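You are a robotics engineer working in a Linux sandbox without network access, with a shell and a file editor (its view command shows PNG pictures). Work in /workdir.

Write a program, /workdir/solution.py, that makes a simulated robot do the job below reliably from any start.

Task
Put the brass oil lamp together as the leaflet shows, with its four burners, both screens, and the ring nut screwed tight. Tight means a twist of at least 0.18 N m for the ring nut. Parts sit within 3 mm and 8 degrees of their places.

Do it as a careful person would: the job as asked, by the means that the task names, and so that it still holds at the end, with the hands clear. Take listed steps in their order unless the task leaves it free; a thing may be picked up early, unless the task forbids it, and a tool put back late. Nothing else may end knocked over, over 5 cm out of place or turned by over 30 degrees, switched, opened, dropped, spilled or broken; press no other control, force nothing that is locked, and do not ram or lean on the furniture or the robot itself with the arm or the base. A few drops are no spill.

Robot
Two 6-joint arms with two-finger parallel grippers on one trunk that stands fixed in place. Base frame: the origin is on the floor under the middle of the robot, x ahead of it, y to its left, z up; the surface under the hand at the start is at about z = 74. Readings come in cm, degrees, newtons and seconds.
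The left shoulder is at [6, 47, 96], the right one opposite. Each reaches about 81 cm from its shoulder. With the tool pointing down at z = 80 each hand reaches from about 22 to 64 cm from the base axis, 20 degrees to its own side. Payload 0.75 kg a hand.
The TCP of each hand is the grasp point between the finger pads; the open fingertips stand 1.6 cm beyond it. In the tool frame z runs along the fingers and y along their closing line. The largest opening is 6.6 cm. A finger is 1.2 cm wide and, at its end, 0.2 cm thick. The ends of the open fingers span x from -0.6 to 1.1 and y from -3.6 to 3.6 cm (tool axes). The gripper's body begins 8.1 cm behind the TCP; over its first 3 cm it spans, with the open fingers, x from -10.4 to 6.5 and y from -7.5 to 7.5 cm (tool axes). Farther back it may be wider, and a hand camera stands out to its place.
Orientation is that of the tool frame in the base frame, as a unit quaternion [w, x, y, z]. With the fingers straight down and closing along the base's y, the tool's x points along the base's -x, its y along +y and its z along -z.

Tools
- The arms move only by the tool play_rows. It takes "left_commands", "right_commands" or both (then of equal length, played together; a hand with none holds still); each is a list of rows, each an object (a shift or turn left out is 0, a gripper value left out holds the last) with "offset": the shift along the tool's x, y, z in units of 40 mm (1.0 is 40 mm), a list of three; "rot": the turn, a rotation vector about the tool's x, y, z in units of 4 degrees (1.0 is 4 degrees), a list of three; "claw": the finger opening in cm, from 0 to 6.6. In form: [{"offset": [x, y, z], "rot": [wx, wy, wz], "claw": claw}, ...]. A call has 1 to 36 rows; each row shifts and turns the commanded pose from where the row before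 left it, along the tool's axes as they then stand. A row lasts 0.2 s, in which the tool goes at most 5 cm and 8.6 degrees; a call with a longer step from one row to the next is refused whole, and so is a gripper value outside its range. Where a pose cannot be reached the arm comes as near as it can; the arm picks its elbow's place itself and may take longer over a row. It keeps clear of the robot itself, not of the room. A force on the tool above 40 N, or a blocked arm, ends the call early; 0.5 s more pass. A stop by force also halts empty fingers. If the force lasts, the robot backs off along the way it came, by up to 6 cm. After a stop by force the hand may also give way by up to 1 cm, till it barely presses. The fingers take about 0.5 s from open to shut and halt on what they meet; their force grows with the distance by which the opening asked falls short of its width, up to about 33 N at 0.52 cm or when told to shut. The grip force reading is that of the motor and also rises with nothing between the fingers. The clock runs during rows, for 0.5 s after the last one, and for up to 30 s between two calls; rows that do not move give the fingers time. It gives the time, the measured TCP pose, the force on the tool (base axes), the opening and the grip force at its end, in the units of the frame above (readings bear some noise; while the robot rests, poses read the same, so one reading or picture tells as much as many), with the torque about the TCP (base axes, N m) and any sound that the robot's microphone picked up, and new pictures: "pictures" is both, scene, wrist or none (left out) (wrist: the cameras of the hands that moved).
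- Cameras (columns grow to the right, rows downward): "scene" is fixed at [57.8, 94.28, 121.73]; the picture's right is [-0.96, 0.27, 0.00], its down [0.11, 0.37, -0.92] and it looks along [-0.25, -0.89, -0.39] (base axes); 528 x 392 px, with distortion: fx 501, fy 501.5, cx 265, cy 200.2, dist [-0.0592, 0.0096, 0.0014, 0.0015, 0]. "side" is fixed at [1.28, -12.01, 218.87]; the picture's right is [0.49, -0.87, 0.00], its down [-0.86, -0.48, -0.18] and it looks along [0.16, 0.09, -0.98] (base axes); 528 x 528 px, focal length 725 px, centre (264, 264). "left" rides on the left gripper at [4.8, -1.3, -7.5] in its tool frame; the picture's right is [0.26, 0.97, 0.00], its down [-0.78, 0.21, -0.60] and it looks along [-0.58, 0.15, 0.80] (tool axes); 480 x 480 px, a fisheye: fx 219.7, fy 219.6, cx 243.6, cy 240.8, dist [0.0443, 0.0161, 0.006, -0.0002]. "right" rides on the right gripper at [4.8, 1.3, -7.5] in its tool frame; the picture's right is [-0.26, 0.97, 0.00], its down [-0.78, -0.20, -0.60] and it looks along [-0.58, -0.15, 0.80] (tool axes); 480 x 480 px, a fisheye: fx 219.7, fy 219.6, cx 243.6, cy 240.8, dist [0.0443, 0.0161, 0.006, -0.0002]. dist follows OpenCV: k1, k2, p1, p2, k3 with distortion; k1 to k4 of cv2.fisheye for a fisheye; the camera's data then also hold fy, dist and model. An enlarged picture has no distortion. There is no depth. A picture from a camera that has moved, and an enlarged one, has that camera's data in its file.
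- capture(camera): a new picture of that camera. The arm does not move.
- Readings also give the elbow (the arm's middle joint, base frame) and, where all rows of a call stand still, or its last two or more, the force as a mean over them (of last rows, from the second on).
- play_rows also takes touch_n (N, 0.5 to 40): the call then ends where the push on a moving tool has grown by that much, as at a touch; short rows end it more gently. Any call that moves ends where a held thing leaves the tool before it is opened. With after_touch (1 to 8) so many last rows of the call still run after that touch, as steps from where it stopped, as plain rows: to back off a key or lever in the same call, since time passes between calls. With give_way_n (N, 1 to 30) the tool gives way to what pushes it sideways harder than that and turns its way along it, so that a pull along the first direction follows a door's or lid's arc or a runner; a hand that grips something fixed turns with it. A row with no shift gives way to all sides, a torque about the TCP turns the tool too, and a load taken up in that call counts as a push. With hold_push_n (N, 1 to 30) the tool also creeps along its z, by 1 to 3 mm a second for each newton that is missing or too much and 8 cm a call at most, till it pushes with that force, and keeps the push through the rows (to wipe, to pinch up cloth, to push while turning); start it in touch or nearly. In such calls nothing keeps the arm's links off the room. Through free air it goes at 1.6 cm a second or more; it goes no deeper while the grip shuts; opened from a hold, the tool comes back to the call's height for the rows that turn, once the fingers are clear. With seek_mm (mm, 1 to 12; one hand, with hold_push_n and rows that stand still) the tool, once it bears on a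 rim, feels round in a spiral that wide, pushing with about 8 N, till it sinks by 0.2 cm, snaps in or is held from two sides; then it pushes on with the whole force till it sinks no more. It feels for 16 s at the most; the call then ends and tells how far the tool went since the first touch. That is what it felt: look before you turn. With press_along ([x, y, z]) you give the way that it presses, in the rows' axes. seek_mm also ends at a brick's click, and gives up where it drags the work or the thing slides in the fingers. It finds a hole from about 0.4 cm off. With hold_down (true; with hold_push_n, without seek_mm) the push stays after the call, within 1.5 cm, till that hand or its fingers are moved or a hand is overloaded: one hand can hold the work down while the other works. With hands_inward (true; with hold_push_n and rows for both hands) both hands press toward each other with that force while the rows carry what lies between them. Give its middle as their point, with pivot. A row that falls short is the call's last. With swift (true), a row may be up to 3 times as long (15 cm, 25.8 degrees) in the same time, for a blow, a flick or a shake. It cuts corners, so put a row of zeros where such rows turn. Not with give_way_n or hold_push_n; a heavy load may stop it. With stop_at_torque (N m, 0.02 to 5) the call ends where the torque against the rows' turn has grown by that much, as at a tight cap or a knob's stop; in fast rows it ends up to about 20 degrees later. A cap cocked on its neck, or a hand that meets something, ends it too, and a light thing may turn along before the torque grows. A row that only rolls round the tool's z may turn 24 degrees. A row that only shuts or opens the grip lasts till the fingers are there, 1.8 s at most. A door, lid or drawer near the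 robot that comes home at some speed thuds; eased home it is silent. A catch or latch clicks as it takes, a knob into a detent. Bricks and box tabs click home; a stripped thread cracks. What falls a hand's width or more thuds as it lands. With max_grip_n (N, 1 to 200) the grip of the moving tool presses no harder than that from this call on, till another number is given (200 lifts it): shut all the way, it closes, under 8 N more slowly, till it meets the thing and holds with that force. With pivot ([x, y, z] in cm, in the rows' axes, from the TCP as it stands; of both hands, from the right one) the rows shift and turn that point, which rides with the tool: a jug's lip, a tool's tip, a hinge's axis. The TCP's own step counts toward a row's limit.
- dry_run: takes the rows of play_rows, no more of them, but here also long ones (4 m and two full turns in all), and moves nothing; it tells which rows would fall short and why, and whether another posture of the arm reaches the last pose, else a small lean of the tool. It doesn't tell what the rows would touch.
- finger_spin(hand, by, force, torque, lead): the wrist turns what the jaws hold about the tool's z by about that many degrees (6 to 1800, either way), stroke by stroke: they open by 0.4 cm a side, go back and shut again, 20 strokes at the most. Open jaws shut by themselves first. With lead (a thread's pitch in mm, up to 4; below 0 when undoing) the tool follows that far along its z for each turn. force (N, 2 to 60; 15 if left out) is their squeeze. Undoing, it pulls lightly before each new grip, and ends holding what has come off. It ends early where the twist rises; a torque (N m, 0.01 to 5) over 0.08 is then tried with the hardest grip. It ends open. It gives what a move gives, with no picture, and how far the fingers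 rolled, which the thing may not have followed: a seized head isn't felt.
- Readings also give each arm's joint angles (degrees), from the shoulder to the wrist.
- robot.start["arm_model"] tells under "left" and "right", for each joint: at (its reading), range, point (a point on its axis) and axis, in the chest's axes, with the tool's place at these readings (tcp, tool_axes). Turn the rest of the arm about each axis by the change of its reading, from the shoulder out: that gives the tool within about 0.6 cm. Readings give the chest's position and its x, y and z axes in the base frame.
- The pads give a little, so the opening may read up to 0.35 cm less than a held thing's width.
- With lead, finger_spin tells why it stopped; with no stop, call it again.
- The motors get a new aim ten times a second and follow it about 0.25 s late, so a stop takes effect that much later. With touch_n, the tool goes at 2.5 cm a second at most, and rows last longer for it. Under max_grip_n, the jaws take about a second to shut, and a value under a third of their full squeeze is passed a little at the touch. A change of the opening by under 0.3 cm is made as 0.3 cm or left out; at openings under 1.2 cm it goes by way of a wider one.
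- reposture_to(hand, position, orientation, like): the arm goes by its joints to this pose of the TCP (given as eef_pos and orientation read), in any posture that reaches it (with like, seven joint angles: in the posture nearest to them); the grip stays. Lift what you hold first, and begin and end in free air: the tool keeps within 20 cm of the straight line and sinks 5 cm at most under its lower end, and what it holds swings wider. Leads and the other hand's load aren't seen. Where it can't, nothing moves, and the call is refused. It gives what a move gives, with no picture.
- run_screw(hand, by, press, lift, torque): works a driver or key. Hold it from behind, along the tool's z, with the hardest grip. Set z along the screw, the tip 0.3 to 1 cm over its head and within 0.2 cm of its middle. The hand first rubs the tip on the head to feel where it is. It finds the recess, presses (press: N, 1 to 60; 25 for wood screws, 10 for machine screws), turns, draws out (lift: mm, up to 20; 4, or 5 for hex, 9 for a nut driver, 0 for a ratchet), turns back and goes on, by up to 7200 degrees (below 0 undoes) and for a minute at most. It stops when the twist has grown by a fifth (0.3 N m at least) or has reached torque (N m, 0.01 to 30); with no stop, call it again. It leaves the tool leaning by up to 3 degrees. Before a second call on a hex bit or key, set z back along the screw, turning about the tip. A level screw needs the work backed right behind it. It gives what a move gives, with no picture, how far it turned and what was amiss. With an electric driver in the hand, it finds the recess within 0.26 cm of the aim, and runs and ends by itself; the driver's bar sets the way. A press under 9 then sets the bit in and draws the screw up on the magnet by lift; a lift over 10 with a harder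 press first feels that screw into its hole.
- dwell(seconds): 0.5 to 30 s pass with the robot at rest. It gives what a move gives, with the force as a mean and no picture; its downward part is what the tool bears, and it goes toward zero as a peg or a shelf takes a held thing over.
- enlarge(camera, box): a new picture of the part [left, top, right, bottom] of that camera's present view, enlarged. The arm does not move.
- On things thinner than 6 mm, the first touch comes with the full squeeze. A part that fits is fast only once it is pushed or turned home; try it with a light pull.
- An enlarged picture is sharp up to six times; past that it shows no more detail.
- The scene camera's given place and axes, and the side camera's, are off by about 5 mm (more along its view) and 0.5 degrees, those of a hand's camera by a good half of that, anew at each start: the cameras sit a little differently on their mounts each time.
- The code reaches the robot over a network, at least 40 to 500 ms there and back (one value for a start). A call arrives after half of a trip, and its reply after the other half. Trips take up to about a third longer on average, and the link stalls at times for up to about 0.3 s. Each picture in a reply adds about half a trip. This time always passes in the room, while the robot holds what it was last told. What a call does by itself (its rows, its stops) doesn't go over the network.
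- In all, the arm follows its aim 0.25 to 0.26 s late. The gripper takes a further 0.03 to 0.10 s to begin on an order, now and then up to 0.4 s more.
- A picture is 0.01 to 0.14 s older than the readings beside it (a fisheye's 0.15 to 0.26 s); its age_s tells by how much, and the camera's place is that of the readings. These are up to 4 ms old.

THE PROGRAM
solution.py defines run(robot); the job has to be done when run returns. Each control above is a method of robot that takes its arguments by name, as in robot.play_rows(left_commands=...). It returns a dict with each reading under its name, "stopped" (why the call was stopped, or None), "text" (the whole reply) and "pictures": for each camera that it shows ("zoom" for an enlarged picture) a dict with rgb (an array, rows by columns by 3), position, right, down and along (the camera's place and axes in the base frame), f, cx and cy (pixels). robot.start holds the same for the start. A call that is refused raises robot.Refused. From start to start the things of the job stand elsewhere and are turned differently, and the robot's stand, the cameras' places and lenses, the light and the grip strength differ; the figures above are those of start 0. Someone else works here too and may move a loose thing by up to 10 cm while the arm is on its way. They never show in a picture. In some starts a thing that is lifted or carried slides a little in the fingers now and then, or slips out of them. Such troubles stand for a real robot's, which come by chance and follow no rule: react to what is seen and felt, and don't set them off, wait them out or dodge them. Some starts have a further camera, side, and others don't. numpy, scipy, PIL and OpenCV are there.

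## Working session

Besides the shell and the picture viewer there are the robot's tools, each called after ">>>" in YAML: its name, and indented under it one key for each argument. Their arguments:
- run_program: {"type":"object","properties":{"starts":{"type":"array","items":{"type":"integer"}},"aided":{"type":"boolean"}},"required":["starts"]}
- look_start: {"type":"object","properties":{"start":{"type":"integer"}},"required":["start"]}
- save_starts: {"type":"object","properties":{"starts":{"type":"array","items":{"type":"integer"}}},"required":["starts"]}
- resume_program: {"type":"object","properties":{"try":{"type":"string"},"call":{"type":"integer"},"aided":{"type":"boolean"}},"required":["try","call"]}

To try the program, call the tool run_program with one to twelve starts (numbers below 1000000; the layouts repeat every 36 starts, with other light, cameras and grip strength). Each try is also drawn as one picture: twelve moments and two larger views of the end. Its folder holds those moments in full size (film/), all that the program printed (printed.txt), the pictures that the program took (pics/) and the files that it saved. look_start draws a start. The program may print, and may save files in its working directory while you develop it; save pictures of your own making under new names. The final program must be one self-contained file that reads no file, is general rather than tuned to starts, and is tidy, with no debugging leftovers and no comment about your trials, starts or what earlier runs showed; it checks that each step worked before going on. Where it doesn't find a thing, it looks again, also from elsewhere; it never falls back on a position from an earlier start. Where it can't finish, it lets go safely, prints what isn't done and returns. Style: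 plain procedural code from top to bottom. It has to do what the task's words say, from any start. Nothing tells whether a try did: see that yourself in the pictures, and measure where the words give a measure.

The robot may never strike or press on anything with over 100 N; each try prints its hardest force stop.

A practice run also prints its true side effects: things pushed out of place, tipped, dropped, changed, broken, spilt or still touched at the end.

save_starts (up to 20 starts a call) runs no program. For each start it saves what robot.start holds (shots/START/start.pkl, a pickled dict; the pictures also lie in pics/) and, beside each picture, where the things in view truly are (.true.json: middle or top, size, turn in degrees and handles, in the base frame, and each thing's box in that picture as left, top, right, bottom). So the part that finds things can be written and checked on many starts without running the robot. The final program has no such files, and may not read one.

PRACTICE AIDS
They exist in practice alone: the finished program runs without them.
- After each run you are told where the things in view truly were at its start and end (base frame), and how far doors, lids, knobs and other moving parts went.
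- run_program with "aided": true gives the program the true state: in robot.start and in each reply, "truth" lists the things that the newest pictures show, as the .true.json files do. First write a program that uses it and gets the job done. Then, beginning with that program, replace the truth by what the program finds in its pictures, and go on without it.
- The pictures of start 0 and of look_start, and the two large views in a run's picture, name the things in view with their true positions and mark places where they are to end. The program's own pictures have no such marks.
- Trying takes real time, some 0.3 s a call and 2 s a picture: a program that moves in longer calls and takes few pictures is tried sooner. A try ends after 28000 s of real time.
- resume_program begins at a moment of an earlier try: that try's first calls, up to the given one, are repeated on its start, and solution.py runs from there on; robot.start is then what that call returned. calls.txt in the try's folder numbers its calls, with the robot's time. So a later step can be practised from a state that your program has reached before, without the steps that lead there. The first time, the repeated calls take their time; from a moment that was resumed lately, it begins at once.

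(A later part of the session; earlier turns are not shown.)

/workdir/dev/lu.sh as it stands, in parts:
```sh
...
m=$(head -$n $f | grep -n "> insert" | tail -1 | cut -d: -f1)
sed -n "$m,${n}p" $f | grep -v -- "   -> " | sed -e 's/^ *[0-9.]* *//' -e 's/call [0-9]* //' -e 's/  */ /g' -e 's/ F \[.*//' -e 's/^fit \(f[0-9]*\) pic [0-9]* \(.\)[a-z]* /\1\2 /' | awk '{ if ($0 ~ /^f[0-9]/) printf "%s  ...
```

>>> run_program:
  starts: [67,68,69,70,71,72,73,74,75,76,77,78]
  aided: true

```text
start 67: the program ran to its end; ended at 1485 s after 890 calls; force stops 0; side effects: none; picture: runs/041_start67/film.png
truly, at the start (base frame, cm): lamp foot middle [46.7, 0.0, 84.5], turned -74.0 degrees; baluster stem middle [34.8, -8.1, 76.2], turned -26.0 degrees; drip dish middle [35.7, 33.8, 75.2], turned 83.0 degrees; oil font middle [47.8, 17.2, 76.1], turned -76.0 degrees; wick burner middle [58.2, -6.6, 75.6], turned 7.0 degrees; wick burner middle [38.1, 14.6, 75.6], turned -62.0 degrees; wick burner middle [34.1, 13.1, 75.6], turned 162.0 degrees; wick burner middle [28.8, -39.3, 75.6], turned -141.0 degrees; copper lid middle [54.0, 39.4, 74.9], turned -124.0 degrees; screen bracket middle [44.5, -38.9, 74.7], turned -142.0 degrees; ball spacer middle [50.6, -24.9, 75.4], turned -52.0 degrees; green screen middle [43.5, -16.5, 78.2], turned -90.0 degrees; green screen middle [43.5, -22.5, 78.2], turned -90.0 degrees; ring nut middle [53.0, -13.0, 74.9], turned -135.0 degrees; burner holder middle [37.8, -19.2, 74.8], turned -90.0 degrees
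truly, at the end (base frame, cm): lamp foot middle [29.9, 2.4, 84.5], turned -74.0 degrees; baluster stem middle [30.0, 2.4, 78.8], turned -58.0 degrees; drip dish middle [29.9, 2.4, 82.3], turned -99.0 degrees; oil font middle [30.0, 2.4, 85.6], turned -93.0 degrees; wick burner middle [25.3, -1.7, 87.1], turned 20.0 degrees; wick burner middle [25.9, 7.1, 87.1], turned -135.0 degrees; wick burner middle [34.6, 6.5, 87.1], turned 180.0 degrees; wick burner middle [34.1, -2.2, 87.1], turned -43.0 degrees; copper lid middle [29.9, 2.4, 88.6], turned 173.0 degrees; screen bracket middle [29.9, 2.4, 90.2], turned 176.0 degrees; ball spacer middle [29.9, 2.4, 92.3], turned 109.0 degrees; green screen middle [22.4, 3.0, 93.4], turned -4.0 degrees; green screen middle [37.4, 1.9, 93.4], turned -4.0 degrees; ring nut middle [29.9, 2.4, 96.7], turned -177.0 degrees; burner holder middle [37.7, -19.3, 74.8], turned -90.0 degrees
the arm was stopped: stopped in row 9 (right hand): the held thing left the tool; the commanded pose is now the measured one
the lamp is put together
t 1484.1 pics 481 cpu 246

start 68: the program ran to its end; ended at 1347 s after 927 calls; force stops 0; side effects: none; picture: runs/041_start68/film.png
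truly, at the start (base frame, cm): lamp foot middle [52.4, 2.7, 84.5], turned 61.0 degrees; baluster stem middle [37.0, 4.3, 76.2], turned 95.0 degrees; drip dish middle [39.8, 41.8, 75.2], turned 178.0 degrees; oil font middle [47.0, 22.4, 76.1], turned -75.0 degrees; wick burner middle [49.2, -40.4, 75.6], turned -13.0 degrees; wick burner middle [33.2, 10.8, 75.6], turned -122.0 degrees; wick burner middle [40.4, -24.8, 75.6], turned 39.0 degrees; wick burner middle [59.0, -17.4, 75.6], turned -137.0 degrees; copper lid middle [64.0, 37.8, 74.9], turned -88.0 degrees; screen bracket middle [66.2, -25.9, 74.7], turned 70.0 degrees; ball spacer middle [30.4, -21.0, 75.4], turned 97.0 degrees; green screen middle [49.6, -10.2, 78.2], turned -90.0 degrees; green screen middle [49.6, -16.2, 78.2], turned -90.0 degrees; ring nut middle [54.9, -25.1, 74.9], turned -168.0 degrees; burner holder middle [43.8, -13.0, 74.8], turned -90.0 degrees
truly, at the end (base frame, cm): lamp foot middle [34.0, 5.9, 84.5], turned 60.0 degrees; baluster stem middle [34.0, 5.9, 78.8], turned -84.0 degrees; drip dish middle [34.0, 5.8, 82.3], turned -166.0 degrees; oil font middle [34.0, 5.8, 85.6], turned -135.0 degrees; wick burner middle [27.8, 5.9, 87.1], turned 20.0 degrees; wick burner middle [34.0, 12.0, 87.1], turned -121.0 degrees; wick burner middle [40.2, 5.8, 87.1], turned 144.0 degrees; wick burner middle [34.0, -0.4, 87.1], turned -138.0 degrees; copper lid middle [34.0, 5.9, 88.6], turned -133.0 degrees; screen bracket middle [34.0, 5.9, 90.2], turned 135.0 degrees; ball spacer middle [34.0, 5.9, 92.3], turned 67.0 degrees; green screen middle [28.6, 11.2, 93.4], turned -45.0 degrees; green screen middle [39.3, 0.5, 93.4], turned -45.0 degrees; ring nut middle [34.0, 5.9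, 96.7], turned 55.0 degrees; burner holder middle [43.8, -13.0, 74.8], turned -90.0 degrees
the lamp has been moved
the lamp is put together
t 1346.8 pics 480 cpu 330

start 69: the program ran to its end; ended at 1224 s after 875 calls; force stops 0; side effects: none; picture: runs/041_start69/film.png
truly, at the start (base frame, cm): lamp foot middle [45.6, -1.8, 84.5], turned -85.0 degrees; baluster stem middle [27.6, 0.9, 76.2], turned 4.0 degrees; drip dish middle [36.6, 31.6, 75.2], turned -108.0 degrees; oil font middle [54.8, 15.6, 76.1], turned -87.0 degrees; wick burner middle [44.0, 7.5, 75.6], turned -124.0 degrees; wick burner middle [40.1, 10.8, 75.6], turned 46.0 degrees; wick burner middle [60.0, -19.5, 75.6], turned -23.0 degrees; wick burner middle [34.2, 2.9, 75.6], turned -111.0 degrees; copper lid middle [52.0, 28.3, 74.9], turned -129.0 degrees; screen bracket middle [56.3, -2.5, 74.7], turned -83.0 degrees; ball spacer middle [32.0, -7.2, 75.4], turned -95.0 degrees; green screen middle [42.9, -16.2, 78.2], turned -93.0 degrees; green screen middle [42.6, -22.2, 78.2], turned -93.0 degrees; ring nut middle [53.9, -28.3, 74.9], turned -145.0 degrees; burner holder middle [37.0, -18.6, 74.8], turned -93.0 degrees; leaflet middle [73.9, -6.7, 87.3], turned -89.0 degrees
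truly, at the end (base frame, cm): lamp foot middle [29.8, 4.0, 84.5], turned -86.0 degrees; baluster stem middle [29.7, 4.0, 78.8], turned 49.0 degrees; drip dish middle [29.8, 4.0, 82.3], turned 86.0 degrees; oil font middle [29.8, 4.0, 85.6], turned -120.0 degrees; wick burner middle [23.8, 2.4, 87.1], turned -109.0 degrees; wick burner middle [35.8, 5.5, 87.1], turned 60.0 degrees; wick burner middle [31.3, -2.0, 87.1], turned -5.0 degrees; wick burner middle [28.3, 10.0, 87.1], turned -112.0 degrees; copper lid middle [29.7, 4.0, 88.6], turned -174.0 degrees; screen bracket middle [29.8, 4.0, 90.2], turned -31.0 degrees; ball spacer middle [29.7, 4.0, 92.3], turned -125.0 degrees; green screen middle [23.4, 7.9, 93.4], turned -31.0 degrees; green screen middle [36.3, 0.1, 93.4], turned -31.0 degrees; ring nut middle [29.7, 3.9, 96.7], turned -175.0 degrees; burner holder middle [37.0, -18.6, 74.8], turned -93.0 degrees
the lamp is put together
t 1223.5 pics 467 cpu 269

start 70: the program ran to its end; ended at 1490 s after 918 calls; force stops 0; side effects: none; picture: runs/041_start70/film.png
truly, at the start (base frame, cm): lamp foot middle [52.4, 0.1, 84.5], turned -135.0 degrees; baluster stem middle [34.9, 15.8, 76.2], turned -135.0 degrees; drip dish middle [35.1, 43.5, 75.2], turned -79.0 degrees; oil font middle [49.8, 23.4, 76.1], turned 97.0 degrees; wick burner middle [40.5, 8.0, 75.6], turned 83.0 degrees; wick burner middle [28.0, -5.7, 75.6], turned 40.0 degrees; wick burner middle [51.4, 12.8, 75.6], turned 147.0 degrees; wick burner middle [35.6, -9.7, 74.8], turned -4.0 degrees; copper lid middle [54.1, 36.3, 74.9], turned -87.0 degrees; screen bracket middle [32.3, -34.9, 74.7], turned -40.0 degrees; ball spacer middle [54.2, -20.0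, 75.4], turned -157.0 degrees; green screen middle [45.1, -14.9, 78.2], turned -84.0 degrees; green screen middle [45.7, -20.8, 78.2], turned -84.0 degrees; ring nut middle [38.2, -0.8, 74.9], turned 70.0 degrees; burner holder middle [39.7, -18.2, 74.8], turned -84.0 degrees
truly, at the end (base frame, cm): lamp foot middle [32.6, 6.4, 84.5], turned -138.0 degrees; baluster stem middle [32.6, 6.4, 78.8], turned -153.0 degrees; drip dish middle [32.5, 6.4, 82.3], turned -66.0 degrees; oil font middle [32.6, 6.4, 85.6], turned 43.0 degrees; wick burner middle [26.5, 6.7, 87.1], turned 66.0 degrees; wick burner middle [32.4, 0.3, 87.1], turned 23.0 degrees; wick burner middle [32.9, 12.6, 87.1], turned 117.0 degrees; wick burner middle [38.8, 6.2, 87.1], turned 105.0 degrees; copper lid middle [32.6, 6.4, 88.6], turned -134.0 degrees; screen bracket middle [32.6, 6.4, 90.2], turned 132.0 degrees; ball spacer middle [32.6, 6.4, 92.3], turned 155.0 degrees; green screen middle [27.6, 12.0, 93.4], turned -48.0 degrees; green screen middle [37.8, 0.8, 93.4], turned -48.0 degrees; ring nut middle [32.6, 6.4, 96.7], turned -67.0 degrees; burner holder middle [39.6, -18.3, 74.8], turned -84.0 degrees
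the lamp is put together
t 1488.8 pics 494 cpu 324

start 71: the program ran to its end; ended at 1197 s after 855 calls; force stops 0; side effects: none; picture: runs/041_start71/film.png
truly, at the start (base frame, cm): lamp foot middle [41.7, 3.0, 84.5], turned -123.0 degrees; baluster stem middle [31.5, 18.6, 76.2], turned -109.0 degrees; drip dish middle [32.2, 31.6, 75.2], turned -174.0 degrees; oil font middle [50.4, 21.8, 76.1], turned -33.0 degrees; wick burner middle [38.2, 15.7, 75.6], turned 11.0 degrees; wick burner middle [47.7, -15.1, 75.6], turned 122.0 degrees; wick burner middle [49.2, -23.4, 75.6], turned 111.0 degrees; wick burner middle [33.7, -23.5, 75.6], turned -23.0 degrees; copper lid middle [50.2, 39.3, 74.9], turned -96.0 degrees; screen bracket middle [55.1, -8.0, 74.7], turned 100.0 degrees; ball spacer middle [28.8, 8.3, 75.4], turned 18.0 degrees; green screen middle [41.5, -11.2, 78.2], turned -91.0 degrees; green screen middle [41.5, -17.2, 78.2], turned -91.0 degrees; ring nut middle [36.0, -29.7, 74.9], turned -155.0 degrees; burner holder middle [35.8, -13.9, 74.8], turned -91.0 degrees
truly, at the end (base frame, cm): lamp foot middle [31.8, 4.9, 84.5], turned -123.0 degrees; baluster stem middle [31.9, 4.9, 78.8], turned 56.0 degrees; drip dish middle [31.8, 4.9, 82.3], turned 20.0 degrees; oil font middle [31.8, 4.9, 85.6], turned -46.0 degrees; wick burner middle [31.9, 11.0, 87.1], turned 45.0 degrees; wick burner middle [38.0, 4.8, 87.1], turned 59.0 degrees; wick burner middle [31.8, -1.3, 87.1], turned 134.0 degrees; wick burner middle [25.7, 4.9, 87.1], turned -52.0 degrees; copper lid middle [31.9, 4.9, 88.6], turned -157.0 degrees; screen bracket middle [31.9, 4.9, 90.2], turned 134.0 degrees; ball spacer middle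 [31.8, 4.9, 92.3], turned 17.0 degrees; green screen middle [37.2, -0.6, 93.4], turned -46.0 degrees; green screen middle [26.6, 10.2, 93.4], turned -46.0 degrees; ring nut middle [31.9, 4.9, 96.7], turned 49.0 degrees; burner holder middle [35.7, -13.9, 74.8], turned -91.0 degrees
the lamp is put together
t 1196.2 pics 460 cpu 298

start 72: the program ran to its end; ended at 1260 s after 880 calls; force stops 0; side effects: none; picture: runs/041_start72/film.png
truly, at the start (base frame, cm): lamp foot middle [27.6, -0.4, 84.5], turned -89.0 degrees; baluster stem middle [20.4, 19.4, 76.2], turned -78.0 degrees; drip dish middle [30.9, 36.5, 75.2], turned 148.0 degrees; oil font middle [37.8, 18.6, 76.1], turned -2.0 degrees; wick burner middle [43.1, 4.8, 75.6], turned 166.0 degrees; wick burner middle [34.1, 9.1, 75.6], turned 20.0 degrees; wick burner middle [28.4, 14.6, 75.6], turned 82.0 degrees; wick burner middle [42.6, -31.1, 75.6], turned -30.0 degrees; copper lid middle [49.7, 27.9, 74.9], turned -88.0 degrees; screen bracket middle [26.5, -29.0, 74.7], turned 12.0 degrees; ball spacer middle [52.0, -27.6, 75.4], turned 48.0 degrees; green screen middle [37.1, -12.7, 78.2], turned -87.0 degrees; green screen middle [37.4, -18.7, 78.2], turned -87.0 degrees; ring nut middle [39.4, -2.5, 74.9], turned -165.0 degrees; burner holder middle [31.5, -15.7, 74.8], turned -87.0 degrees; leaflet middle [69.3, 0.9, 87.3], turned -76.0 degrees
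truly, at the end (base frame, cm): lamp foot middle [27.4, -2.5, 84.5], turned -90.0 degrees; baluster stem middle [27.4, -2.5, 78.8], turned -48.0 degrees; drip dish middle [27.4, -2.4, 82.3], turned -49.0 degrees; oil font middle [27.4, -2.5, 85.6], turned 0.0 degrees; wick burner middle [23.0, 1.9, 87.1], turned 167.0 degrees; wick burner middle [31.8, 1.9, 87.1], turned 16.0 degrees; wick burner middle [31.8, -6.9, 87.1], turned 97.0 degrees; wick burner middle [23.0, -6.8, 87.1], turned 13.0 degrees; copper lid middle [27.4, -2.5, 88.6], turned -133.0 degrees; screen bracket middle [27.4, -2.5, 90.2], turned 0.0 degrees; ball spacer middle [27.4, -2.5, 92.3], turned 107.0 degrees; green screen middle [19.9, -2.4, 93.4], turned 0.0 degrees; green screen middle [35.1, -2.5, 93.4], turned 0.0 degrees; ring nut middle [27.4, -2.4, 96.7], turned 39.0 degrees; burner holder middle [31.5, -15.7, 74.8], turned -87.0 degrees
the dish is not between the fingers
the lamp is put together
t 1260.2 pics 475 cpu 377

start 73: the program ran to its end; ended at 1296 s after 822 calls; force stops 0; side effects: none; picture: runs/041_start73/film.png
truly, at the start (base frame, cm): lamp foot middle [52.6, 7.2, 84.5], turned -7.0 degrees; baluster stem middle [35.8, 7.2, 76.2], turned -140.0 degrees; drip dish middle [34.1, 37.7, 75.2], turned 84.0 degrees; oil font middle [52.3, 24.0, 76.1], turned 41.0 degrees; wick burner middle [31.7, 26.5, 75.6], turned -160.0 degrees; wick burner middle [36.2, -23.0, 75.6], turned -147.0 degrees; wick burner middle [46.2, -22.5, 75.6], turned -129.0 degrees; wick burner middle [42.0, -0.9, 75.6], turned 38.0 degrees; copper lid middle [55.2, 47.1, 74.9], turned -86.0 degrees; screen bracket middle [57.6, -13.3, 74.7], turned -116.0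 degrees; ball spacer middle [48.8, -17.3, 75.4], turned 151.0 degrees; green screen middle [39.5, -8.0, 78.2], turned -76.0 degrees; green screen middle [40.9, -13.8, 78.2], turned -76.0 degrees; ring nut middle [38.7, -31.7, 74.9], turned 142.0 degrees; burner holder middle [34.6, -12.0, 74.8], turned -76.0 degrees
truly, at the end (base frame, cm): lamp foot middle [31.8, 8.3, 84.5], turned -8.0 degrees; baluster stem middle [31.8, 8.3, 78.8], turned 158.0 degrees; drip dish middle [31.8, 8.3, 82.3], turned 98.0 degrees; oil font middle [31.8, 8.2, 85.6], turned 42.0 degrees; wick burner middle [32.2, 14.4, 87.1], turned -177.0 degrees; wick burner middle [25.6, 8.6, 87.1], turned -136.0 degrees; wick burner middle [31.5, 2.0, 87.1], turned -100.0 degrees; wick burner middle [38.0, 7.9, 87.1], turned -24.0 degrees; copper lid middle [31.8, 8.3, 88.6], turned -147.0 degrees; screen bracket middle [31.8, 8.3, 90.2], turned -48.0 degrees; ball spacer middle [31.8, 8.3, 92.3], turned 165.0 degrees; green screen middle [27.0, 13.7, 93.4], turned -48.0 degrees; green screen middle [37.0, 2.5, 93.4], turned -48.0 degrees; ring nut middle [31.8, 8.3, 96.7], turned 97.0 degrees; burner holder middle [34.6, -11.9, 74.8], turned -76.0 degrees
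the lamp is put together
t 1295.2 pics 437 cpu 241

start 74: the program ran to its end; ended at 1438 s after 842 calls; force stops 0; side effects: none; picture: runs/041_start74/film.png
truly, at the start (base frame, cm): lamp foot middle [38.2, 9.9, 84.5], turned 169.0 degrees; baluster stem middle [49.9, 4.1, 76.2], turned 169.0 degrees; drip dish middle [34.9, 39.9, 75.2], turned 122.0 degrees; oil font middle [54.2, 26.2, 76.1], turned 10.0 degrees; wick burner middle [24.6, 15.5, 75.6], turned -116.0 degrees; wick burner middle [53.5, -14.9, 75.6], turned -152.0 degrees; wick burner middle [44.2, 25.3, 75.6], turned 70.0 degrees; wick burner middle [49.4, 9.4, 75.6], turned 85.0 degrees; copper lid middle [60.3, 39.7, 74.9], turned -71.0 degrees; screen bracket middle [48.5, -24.8, 74.7], turned 31.0 degrees; ball spacer middle [27.9, -22.3, 75.4], turned -127.0 degrees; green screen middle [41.1, -5.0, 78.2], turned -91.0 degrees; green screen middle [41.0, -11.0, 78.2], turned -91.0 degrees; ring nut middle [61.1, -6.4, 74.9], turned 72.0 degrees; burner holder middle [35.3, -7.6, 74.8], turned -91.0 degrees
truly, at the end (base frame, cm): lamp foot middle [38.2, 9.9, 84.5], turned 169.0 degrees; baluster stem middle [38.2, 9.9, 78.8], turned 123.0 degrees; drip dish middle [38.2, 9.9, 82.3], turned 137.0 degrees; oil font middle [38.2, 9.9, 85.6], turned 0.0 degrees; wick burner middle [42.6, 14.3, 87.1], turned -74.0 degrees; wick burner middle [33.9, 5.5, 87.1], turned -122.0 degrees; wick burner middle [33.9, 14.3, 87.1], turned 39.0 degrees; wick burner middle [42.6, 5.5, 87.1], turned 67.0 degrees; copper lid middle [38.2, 9.9, 88.6], turned -116.0 degrees; screen bracket middle [38.2, 9.9, 90.2], turned 0.0 degrees; ball spacer middle [38.2, 9.9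, 92.3], turned 172.0 degrees; green screen middle [45.9, 9.9, 93.4], turned 180.0 degrees; green screen middle [30.7, 9.9, 93.4], turned 0.0 degrees; ring nut middle [38.2, 10.0, 96.7], turned 85.0 degrees
the lamp is put together
t 1437.2 pics 458 cpu 273

start 75: the program ran to its end; ended at 1321 s after 905 calls; force stops 0; side effects: none; picture: runs/041_start75/film.png
truly, at the start (base frame, cm): lamp foot middle [51.1, 3.4, 84.5], turned 95.0 degrees; baluster stem middle [32.9, 10.8, 76.2], turned -15.0 degrees; drip dish middle [40.3, 28.7, 75.2], turned 91.0 degrees; oil font middle [57.5, 24.9, 76.1], turned -175.0 degrees; wick burner middle [39.6, -27.3, 75.6], turned -131.0 degrees; wick burner middle [37.0, -3.9, 75.6], turned 69.0 degrees; wick burner middle [39.3, 0.6, 75.6], turned 55.0 degrees; wick burner middle [62.2, 5.5, 75.6], turned 108.0 degrees; copper lid middle [65.0, 42.0, 74.9], turned -75.0 degrees; screen bracket middle [57.1, -17.1, 74.7], turned 95.0 degrees; ball spacer middle [30.5, 1.4, 75.4], turned 170.0 degrees; green screen middle [48.7, -10.4, 78.2], turned -87.0 degrees; green screen middle [49.1, -16.4, 78.2], turned -87.0 degrees; ring nut middle [48.8, -25.8, 74.9], turned 89.0 degrees; burner holder middle [43.1, -13.4, 74.8], turned -87.0 degrees
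truly, at the end (base frame, cm): lamp foot middle [35.5, 12.6, 84.5], turned 93.0 degrees; baluster stem middle [35.5, 12.6, 78.8], turned -92.0 degrees; drip dish middle [35.5, 12.5, 82.3], turned 119.0 degrees; oil font middle [35.5, 12.5, 85.6], turned 148.0 degrees; wick burner middle [41.5, 14.0, 87.1], turned 3.0 degrees; wick burner middle [36.9, 6.5, 87.1], turned 97.0 degrees; wick burner middle [29.4, 11.1, 87.1], turned 54.0 degrees; wick burner middle [34.1, 18.5, 87.1], turned 62.0 degrees; copper lid middle [35.5, 12.6, 88.6], turned -122.0 degrees; screen bracket middle [35.5, 12.5, 90.2], turned 148.0 degrees; ball spacer middle [35.5, 12.6, 92.3], turned -162.0 degrees; green screen middle [41.9, 8.6, 93.4], turned -32.0 degrees; green screen middle [29.1, 16.5, 93.4], turned -32.0 degrees; ring nut middle [35.5, 12.6, 96.7], turned 66.0 degrees; burner holder middle [43.0, -13.5, 74.8], turned -87.0 degrees
the lamp is put together
t 1320.5 pics 480 cpu 346

start 76: the program ran to its end; ended at 1263 s after 877 calls; force stops 0; side effects: none; picture: runs/041_start76/film.png
truly, at the start (base frame, cm): lamp foot middle [49.0, 1.0, 84.5], turned 142.0 degrees; baluster stem middle [30.4, 3.5, 76.2], turned 73.0 degrees; drip dish middle [34.6, 31.3, 75.2], turned 12.0 degrees; oil font middle [51.5, 19.7, 76.1], turned 78.0 degrees; wick burner middle [48.1, -42.0, 75.6], turned -51.0 degrees; wick burner middle [63.4, -19.5, 75.6], turned 121.0 degrees; wick burner middle [44.4, -29.3, 75.6], turned 124.0 degrees; wick burner middle [40.0, -26.1, 74.8], turned 13.0 degrees; copper lid middle [61.0, 35.7, 74.9], turned -74.0 degrees; screen bracket middle [35.8, 4.0, 74.7], turned 87.0 degrees; ball spacer middle [29.5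, -33.8, 75.4], turned -157.0 degrees; green screen middle [38.8, -14.6, 78.2], turned -77.0 degrees; green screen middle [40.1, -20.4, 78.2], turned -77.0 degrees; ring nut middle [52.9, -19.5, 74.9], turned -143.0 degrees; burner holder middle [33.8, -18.5, 74.8], turned -77.0 degrees
truly, at the end (base frame, cm): lamp foot middle [32.4, 6.0, 84.5], turned 141.0 degrees; baluster stem middle [32.4, 5.9, 78.8], turned 72.0 degrees; drip dish middle [32.4, 6.0, 82.3], turned -155.0 degrees; oil font middle [32.4, 6.0, 85.6], turned 58.0 degrees; wick burner middle [38.5, 7.4, 87.1], turned -36.0 degrees; wick burner middle [33.8, -0.1, 87.1], turned -180.0 degrees; wick burner middle [26.4, 4.6, 87.1], turned -176.0 degrees; wick burner middle [31.0, 12.0, 87.1], turned 18.0 degrees; copper lid middle [32.4, 6.0, 88.6], turned -120.0 degrees; screen bracket middle [32.4, 6.0, 90.2], turned 148.0 degrees; ball spacer middle [32.4, 6.0, 92.3], turned -173.0 degrees; green screen middle [25.9, 10.0, 93.4], turned -32.0 degrees; green screen middle [38.6, 2.2, 93.4], turned -32.0 degrees; ring nut middle [32.3, 6.0, 96.7], turned 174.0 degrees; burner holder middle [33.7, -18.6, 74.8], turned -77.0 degrees
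the lamp is put together
t 1262.6 pics 465 cpu 320

start 77: the program ran to its end; ended at 1452 s after 965 calls; force stops 0; side effects: none; picture: runs/041_start77/film.png
truly, at the start (base frame, cm): lamp foot middle [47.2, 4.6, 84.5], turned 54.0 degrees; baluster stem middle [37.9, 17.3, 76.2], turned -149.0 degrees; drip dish middle [39.8, 42.3, 75.2], turned 105.0 degrees; oil font middle [59.5, 22.4, 76.1], turned -83.0 degrees; wick burner middle [49.7, -5.2, 74.8], turned -180.0 degrees; wick burner middle [31.2, -24.6, 75.6], turned 97.0 degrees; wick burner middle [35.4, -4.6, 75.6], turned -9.0 degrees; wick burner middle [54.6, -33.7, 75.6], turned -89.0 degrees; copper lid middle [61.4, 37.2, 74.9], turned -92.0 degrees; screen bracket middle [50.1, -26.2, 74.7], turned 163.0 degrees; ball spacer middle [30.3, -12.0, 75.4], turned 0.0 degrees; green screen middle [48.5, -11.5, 78.2], turned -90.0 degrees; green screen middle [48.5, -17.5, 78.2], turned -90.0 degrees; ring nut middle [32.9, 7.3, 74.9], turned 69.0 degrees; burner holder middle [42.8, -14.2, 74.8], turned -90.0 degrees
truly, at the end (base frame, cm): lamp foot middle [34.2, 9.0, 84.5], turned 54.0 degrees; baluster stem middle [34.3, 9.0, 78.8], turned -134.0 degrees; drip dish middle [34.2, 9.0, 82.3], turned 105.0 degrees; oil font middle [34.2, 9.0, 85.6], turned -138.0 degrees; wick burner middle [34.5, 15.2, 87.1], turned -162.0 degrees; wick burner middle [40.4, 8.7, 87.1], turned 139.0 degrees; wick burner middle [33.9, 2.8, 87.1], turned 27.0 degrees; wick burner middle [28.0, 9.3, 87.1], turned -2.0 degrees; copper lid middle [34.2, 9.0, 88.6], turned -140.0 degrees; screen bracket middle [34.2, 9.0, 90.2], turned 134.0 degrees; ball spacer middle [34.2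, 9.0, 92.3], turned -30.0 degrees; green screen middle [28.9, 14.6, 93.4], turned -46.0 degrees; green screen middle [39.4, 3.6, 93.4], turned -46.0 degrees; ring nut middle [34.3, 9.1, 96.7], turned 82.0 degrees; burner holder middle [42.7, -14.3, 74.8], turned -90.0 degrees
the arm was stopped: stopped in row 14 (left hand): the held thing left the tool; the commanded pose is now the measured one
the lamp is put together
t 1451.0 pics 519 cpu 323

start 78: the program ran to its end; ended at 1142 s after 807 calls; force stops 1, the hardest at 40 N; side effects: none; picture: runs/041_start78/film.png
truly, at the start (base frame, cm): lamp foot middle [45.8, 4.6, 84.5], turned 10.0 degrees; baluster stem middle [34.7, 16.6, 76.2], turned 41.0 degrees; drip dish middle [40.0, 34.2, 75.2], turned 166.0 degrees; oil font middle [61.1, 13.8, 76.1], turned -90.0 degrees; wick burner middle [67.1, -22.2, 75.6], turned 53.0 degrees; wick burner middle [28.2, 13.9, 75.6], turned 62.0 degrees; wick burner middle [61.0, -32.3, 75.6], turned -92.0 degrees; wick burner middle [29.6, -6.8, 75.6], turned 131.0 degrees; copper lid middle [60.8, 36.0, 74.9], turned -68.0 degrees; screen bracket middle [61.3, -9.5, 74.7], turned 91.0 degrees; ball spacer middle [49.0, -37.8, 75.4], turned -71.0 degrees; green screen middle [45.7, -12.8, 78.2], turned -74.0 degrees; green screen middle [47.4, -18.6, 78.2], turned -74.0 degrees; ring nut middle [55.8, -8.3, 74.9], turned 122.0 degrees; burner holder middle [40.9, -17.0, 74.8], turned -74.0 degrees
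truly, at the end (base frame, cm): lamp foot middle [37.3, 7.8, 84.5], turned 11.0 degrees; baluster stem middle [37.4, 7.9, 78.8], turned 55.0 degrees; drip dish middle [37.3, 7.9, 82.3], turned -166.0 degrees; oil font middle [37.3, 7.8, 85.6], turned -121.0 degrees; wick burner middle [38.9, 1.8, 87.1], turned 87.0 degrees; wick burner middle [43.3, 9.3, 87.1], turned -14.0 degrees; wick burner middle [31.3, 6.2, 87.1], turned -61.0 degrees; wick burner middle [35.8, 13.8, 87.1], turned 131.0 degrees; copper lid middle [37.4, 7.8, 88.6], turned -113.0 degrees; screen bracket middle [37.3, 7.8, 90.2], turned 149.0 degrees; ball spacer middle [37.3, 7.8, 92.3], turned 20.0 degrees; green screen middle [43.8, 3.8, 93.4], turned -31.0 degrees; green screen middle [31.1, 11.6, 93.4], turned -31.0 degrees; ring nut middle [37.3, 7.9, 96.8], turned 87.0 degrees; burner holder middle [40.9, -17.0, 74.8], turned -75.0 degrees
the arm was stopped: stopped in row 8 (left hand): the force on the tool passed its limit at 40 N (the readings are from after the stop); the commanded pose is now the measured one
the lamp is put together
t 1141.9 pics 426 cpu 244
```

```bash
cd /workdir; f=runs/041_start78/log.txt; n=$(grep -n "== TROUBLE" $f | head -1 | cut -d: -f1); head -$n $f | grep "== work_on" | tail -1; sed -n "$((n-14)),$((n))p" $f | grep -v "   -> \|fit f" | sed -e 's/call [0-9]* //' -e 's/  */ /g' | cut -c1-130; grep -E "stroke:|roll [0-9]" $f | sed -e 's/  */ /g' | awk '{printf "%s ", $0} /stroke/{print ""}' | cut -c1-220 | tail -5; grep "nut \[" $f | tail -1
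```

```text
 267.9 == work_on font cpu 76
 288.2 move left [60.84 14.25 83.79] az -45 tilt 35 miss [-0.01 0.04 0.16] 0.3 F [2.4, -0.5, 3.5] w 6.4
 290.0 move left [60.87 14.2 81.69] az -45 tilt 35 miss [ 0.02 -0.01 0.07] 0.3 F [0.4, -0.6, 4.2] w 6.4
 291.9 move left [60.89 14.24 80.18] az -45 tilt 35 miss [0.07 0.05 0.06] 0.3 F [4.0, -1.5, 4.1] w 6.4
 293.4 move left [60.79 14.26 79.54] az -45 tilt 35 miss [-0.04 0.06 0.02] 0.3 F [2.8, 0.6, 3.8] w 6.4
 294.4 move left [60.71 14.09 79.02] az -46 tilt 35 miss [-0.12 -0.11 -0.16] 0.4 F [-13.2, 6.1, 4.0] w 6.4
 295.8 jaws left 0 -> 4.36 33.1 [-9.0, 5.2, 3.9]
 298.0 STOPPED stopped in row 8 (left hand): the force on the tool passed its limit at 40 N (the readings are from after the stop)
 298.0 move left [58.84 15.26 79.32] az -45 tilt 33 miss [ 0.32 -0.13 -3.87] 2.1 F [-11.0, 4.7, 0.1] w 4.36
 298.0 < move TROUBLE the arm was stopped: stopped in row 8 (left hand): the force on the tool passed its limit at 40 N (the readi
 298.0 == TROUBLE the arm was stopped: stopped in row 8 (left hand): the force on the tool passed its limit at 40 N (the readings 
 976.8 roll 180 [-0.05, -0.21, 0.05] 0.64  977.8 stroke: hand off [ 0.03 -0.02 0.13] nut above home 0.19 False 
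 990.6 roll 180 [0.02, -0.18, 0.05] 0.64  991.8 stroke: hand off [ 0.07 -0.04 0.11] nut above home 0.11 False 
1004.0 roll 180 [-0.07, -0.21, 0.06] 0.64 1005.2 stroke: hand off [ 0.06 -0.06 0.16] nut above home 0.04 False 
1017.1 roll 180 [0.35, 0.2, 0.07] 0.6 1018.3 stroke: hand off [ 0.05 -0.04 0.16] nut above home -0.02 False 
1030.3 roll 180 [0.08, 0.19, -0.09] 0.64 1031.3 roll 4 [0.34, 0.23, 0.32] 0.64 1032.2 roll 4 [0.25, 0.12, 0.39] 0.64 1034.3 stroke: hand off [ 0.04 -0.02 0.26] nut above home -0.07 True 
1141.9 nut [37.27  7.91 93.65] yaw 87.1 tilt 0.1  true [37.3, 7.9, 96.8] yaw 87.0 tilt 0 err [-0.03  0.01 -0.15]
```

```bash
cd /workdir; ls; ls src; wc -l src/*.py; cat src/build.sh; ls runs | tail -15
```

```text
dev
pics
runs
shots
solution.py
src
start0
a_geometry.py
b_filter.py
build.sh
c_vision.py
d_motion.py
e_survey.py
f_plan.py
g_handle.py
h_main.py
x_cal.py
x_dry.py
x_fr.py
x_hand.py
x_j1.py
x_j2.py
x_res.py
x_run.py
x_survey.py
x_t1.py
x_t2.py
z_debug.py
   258 src/a_geometry.py
   125 src/b_filter.py
   344 src/c_vision.py
   246 src/d_motion.py
   211 src/e_survey.py
   301 src/f_plan.py
   474 src/g_handle.py
   107 src/h_main.py
    44 src/x_cal.py
    20 src/x_dry.py
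    24 src/x_fr.py
    13 src/x_hand.py
    14 src/x_j1.py
    21 src/x_j2.py
    15 src/x_res.py
     7 src/x_run.py
     7 src/x_survey.py
    17 src/x_t1.py
    72 src/x_t2.py
   117 src/z_debug.py
  2437 total
#!/bin/bash
cd /workdir/src; cat [a-h]_*.py > /workdir/solution.py
if [ -n "$1" ]; then cat z_debug.py $1 >> /workdir/solution.py; fi
python -c "import ast;ast.parse(open('/workdir/solution.py').read())"; wc -l /workdir/solution.py
038_start66
039_start52
040_start52
041_start67
041_start68
041_start69
041_start70
041_start71
041_start72
041_start73
041_start74
041_start75
041_start76
041_start77
041_start78
```

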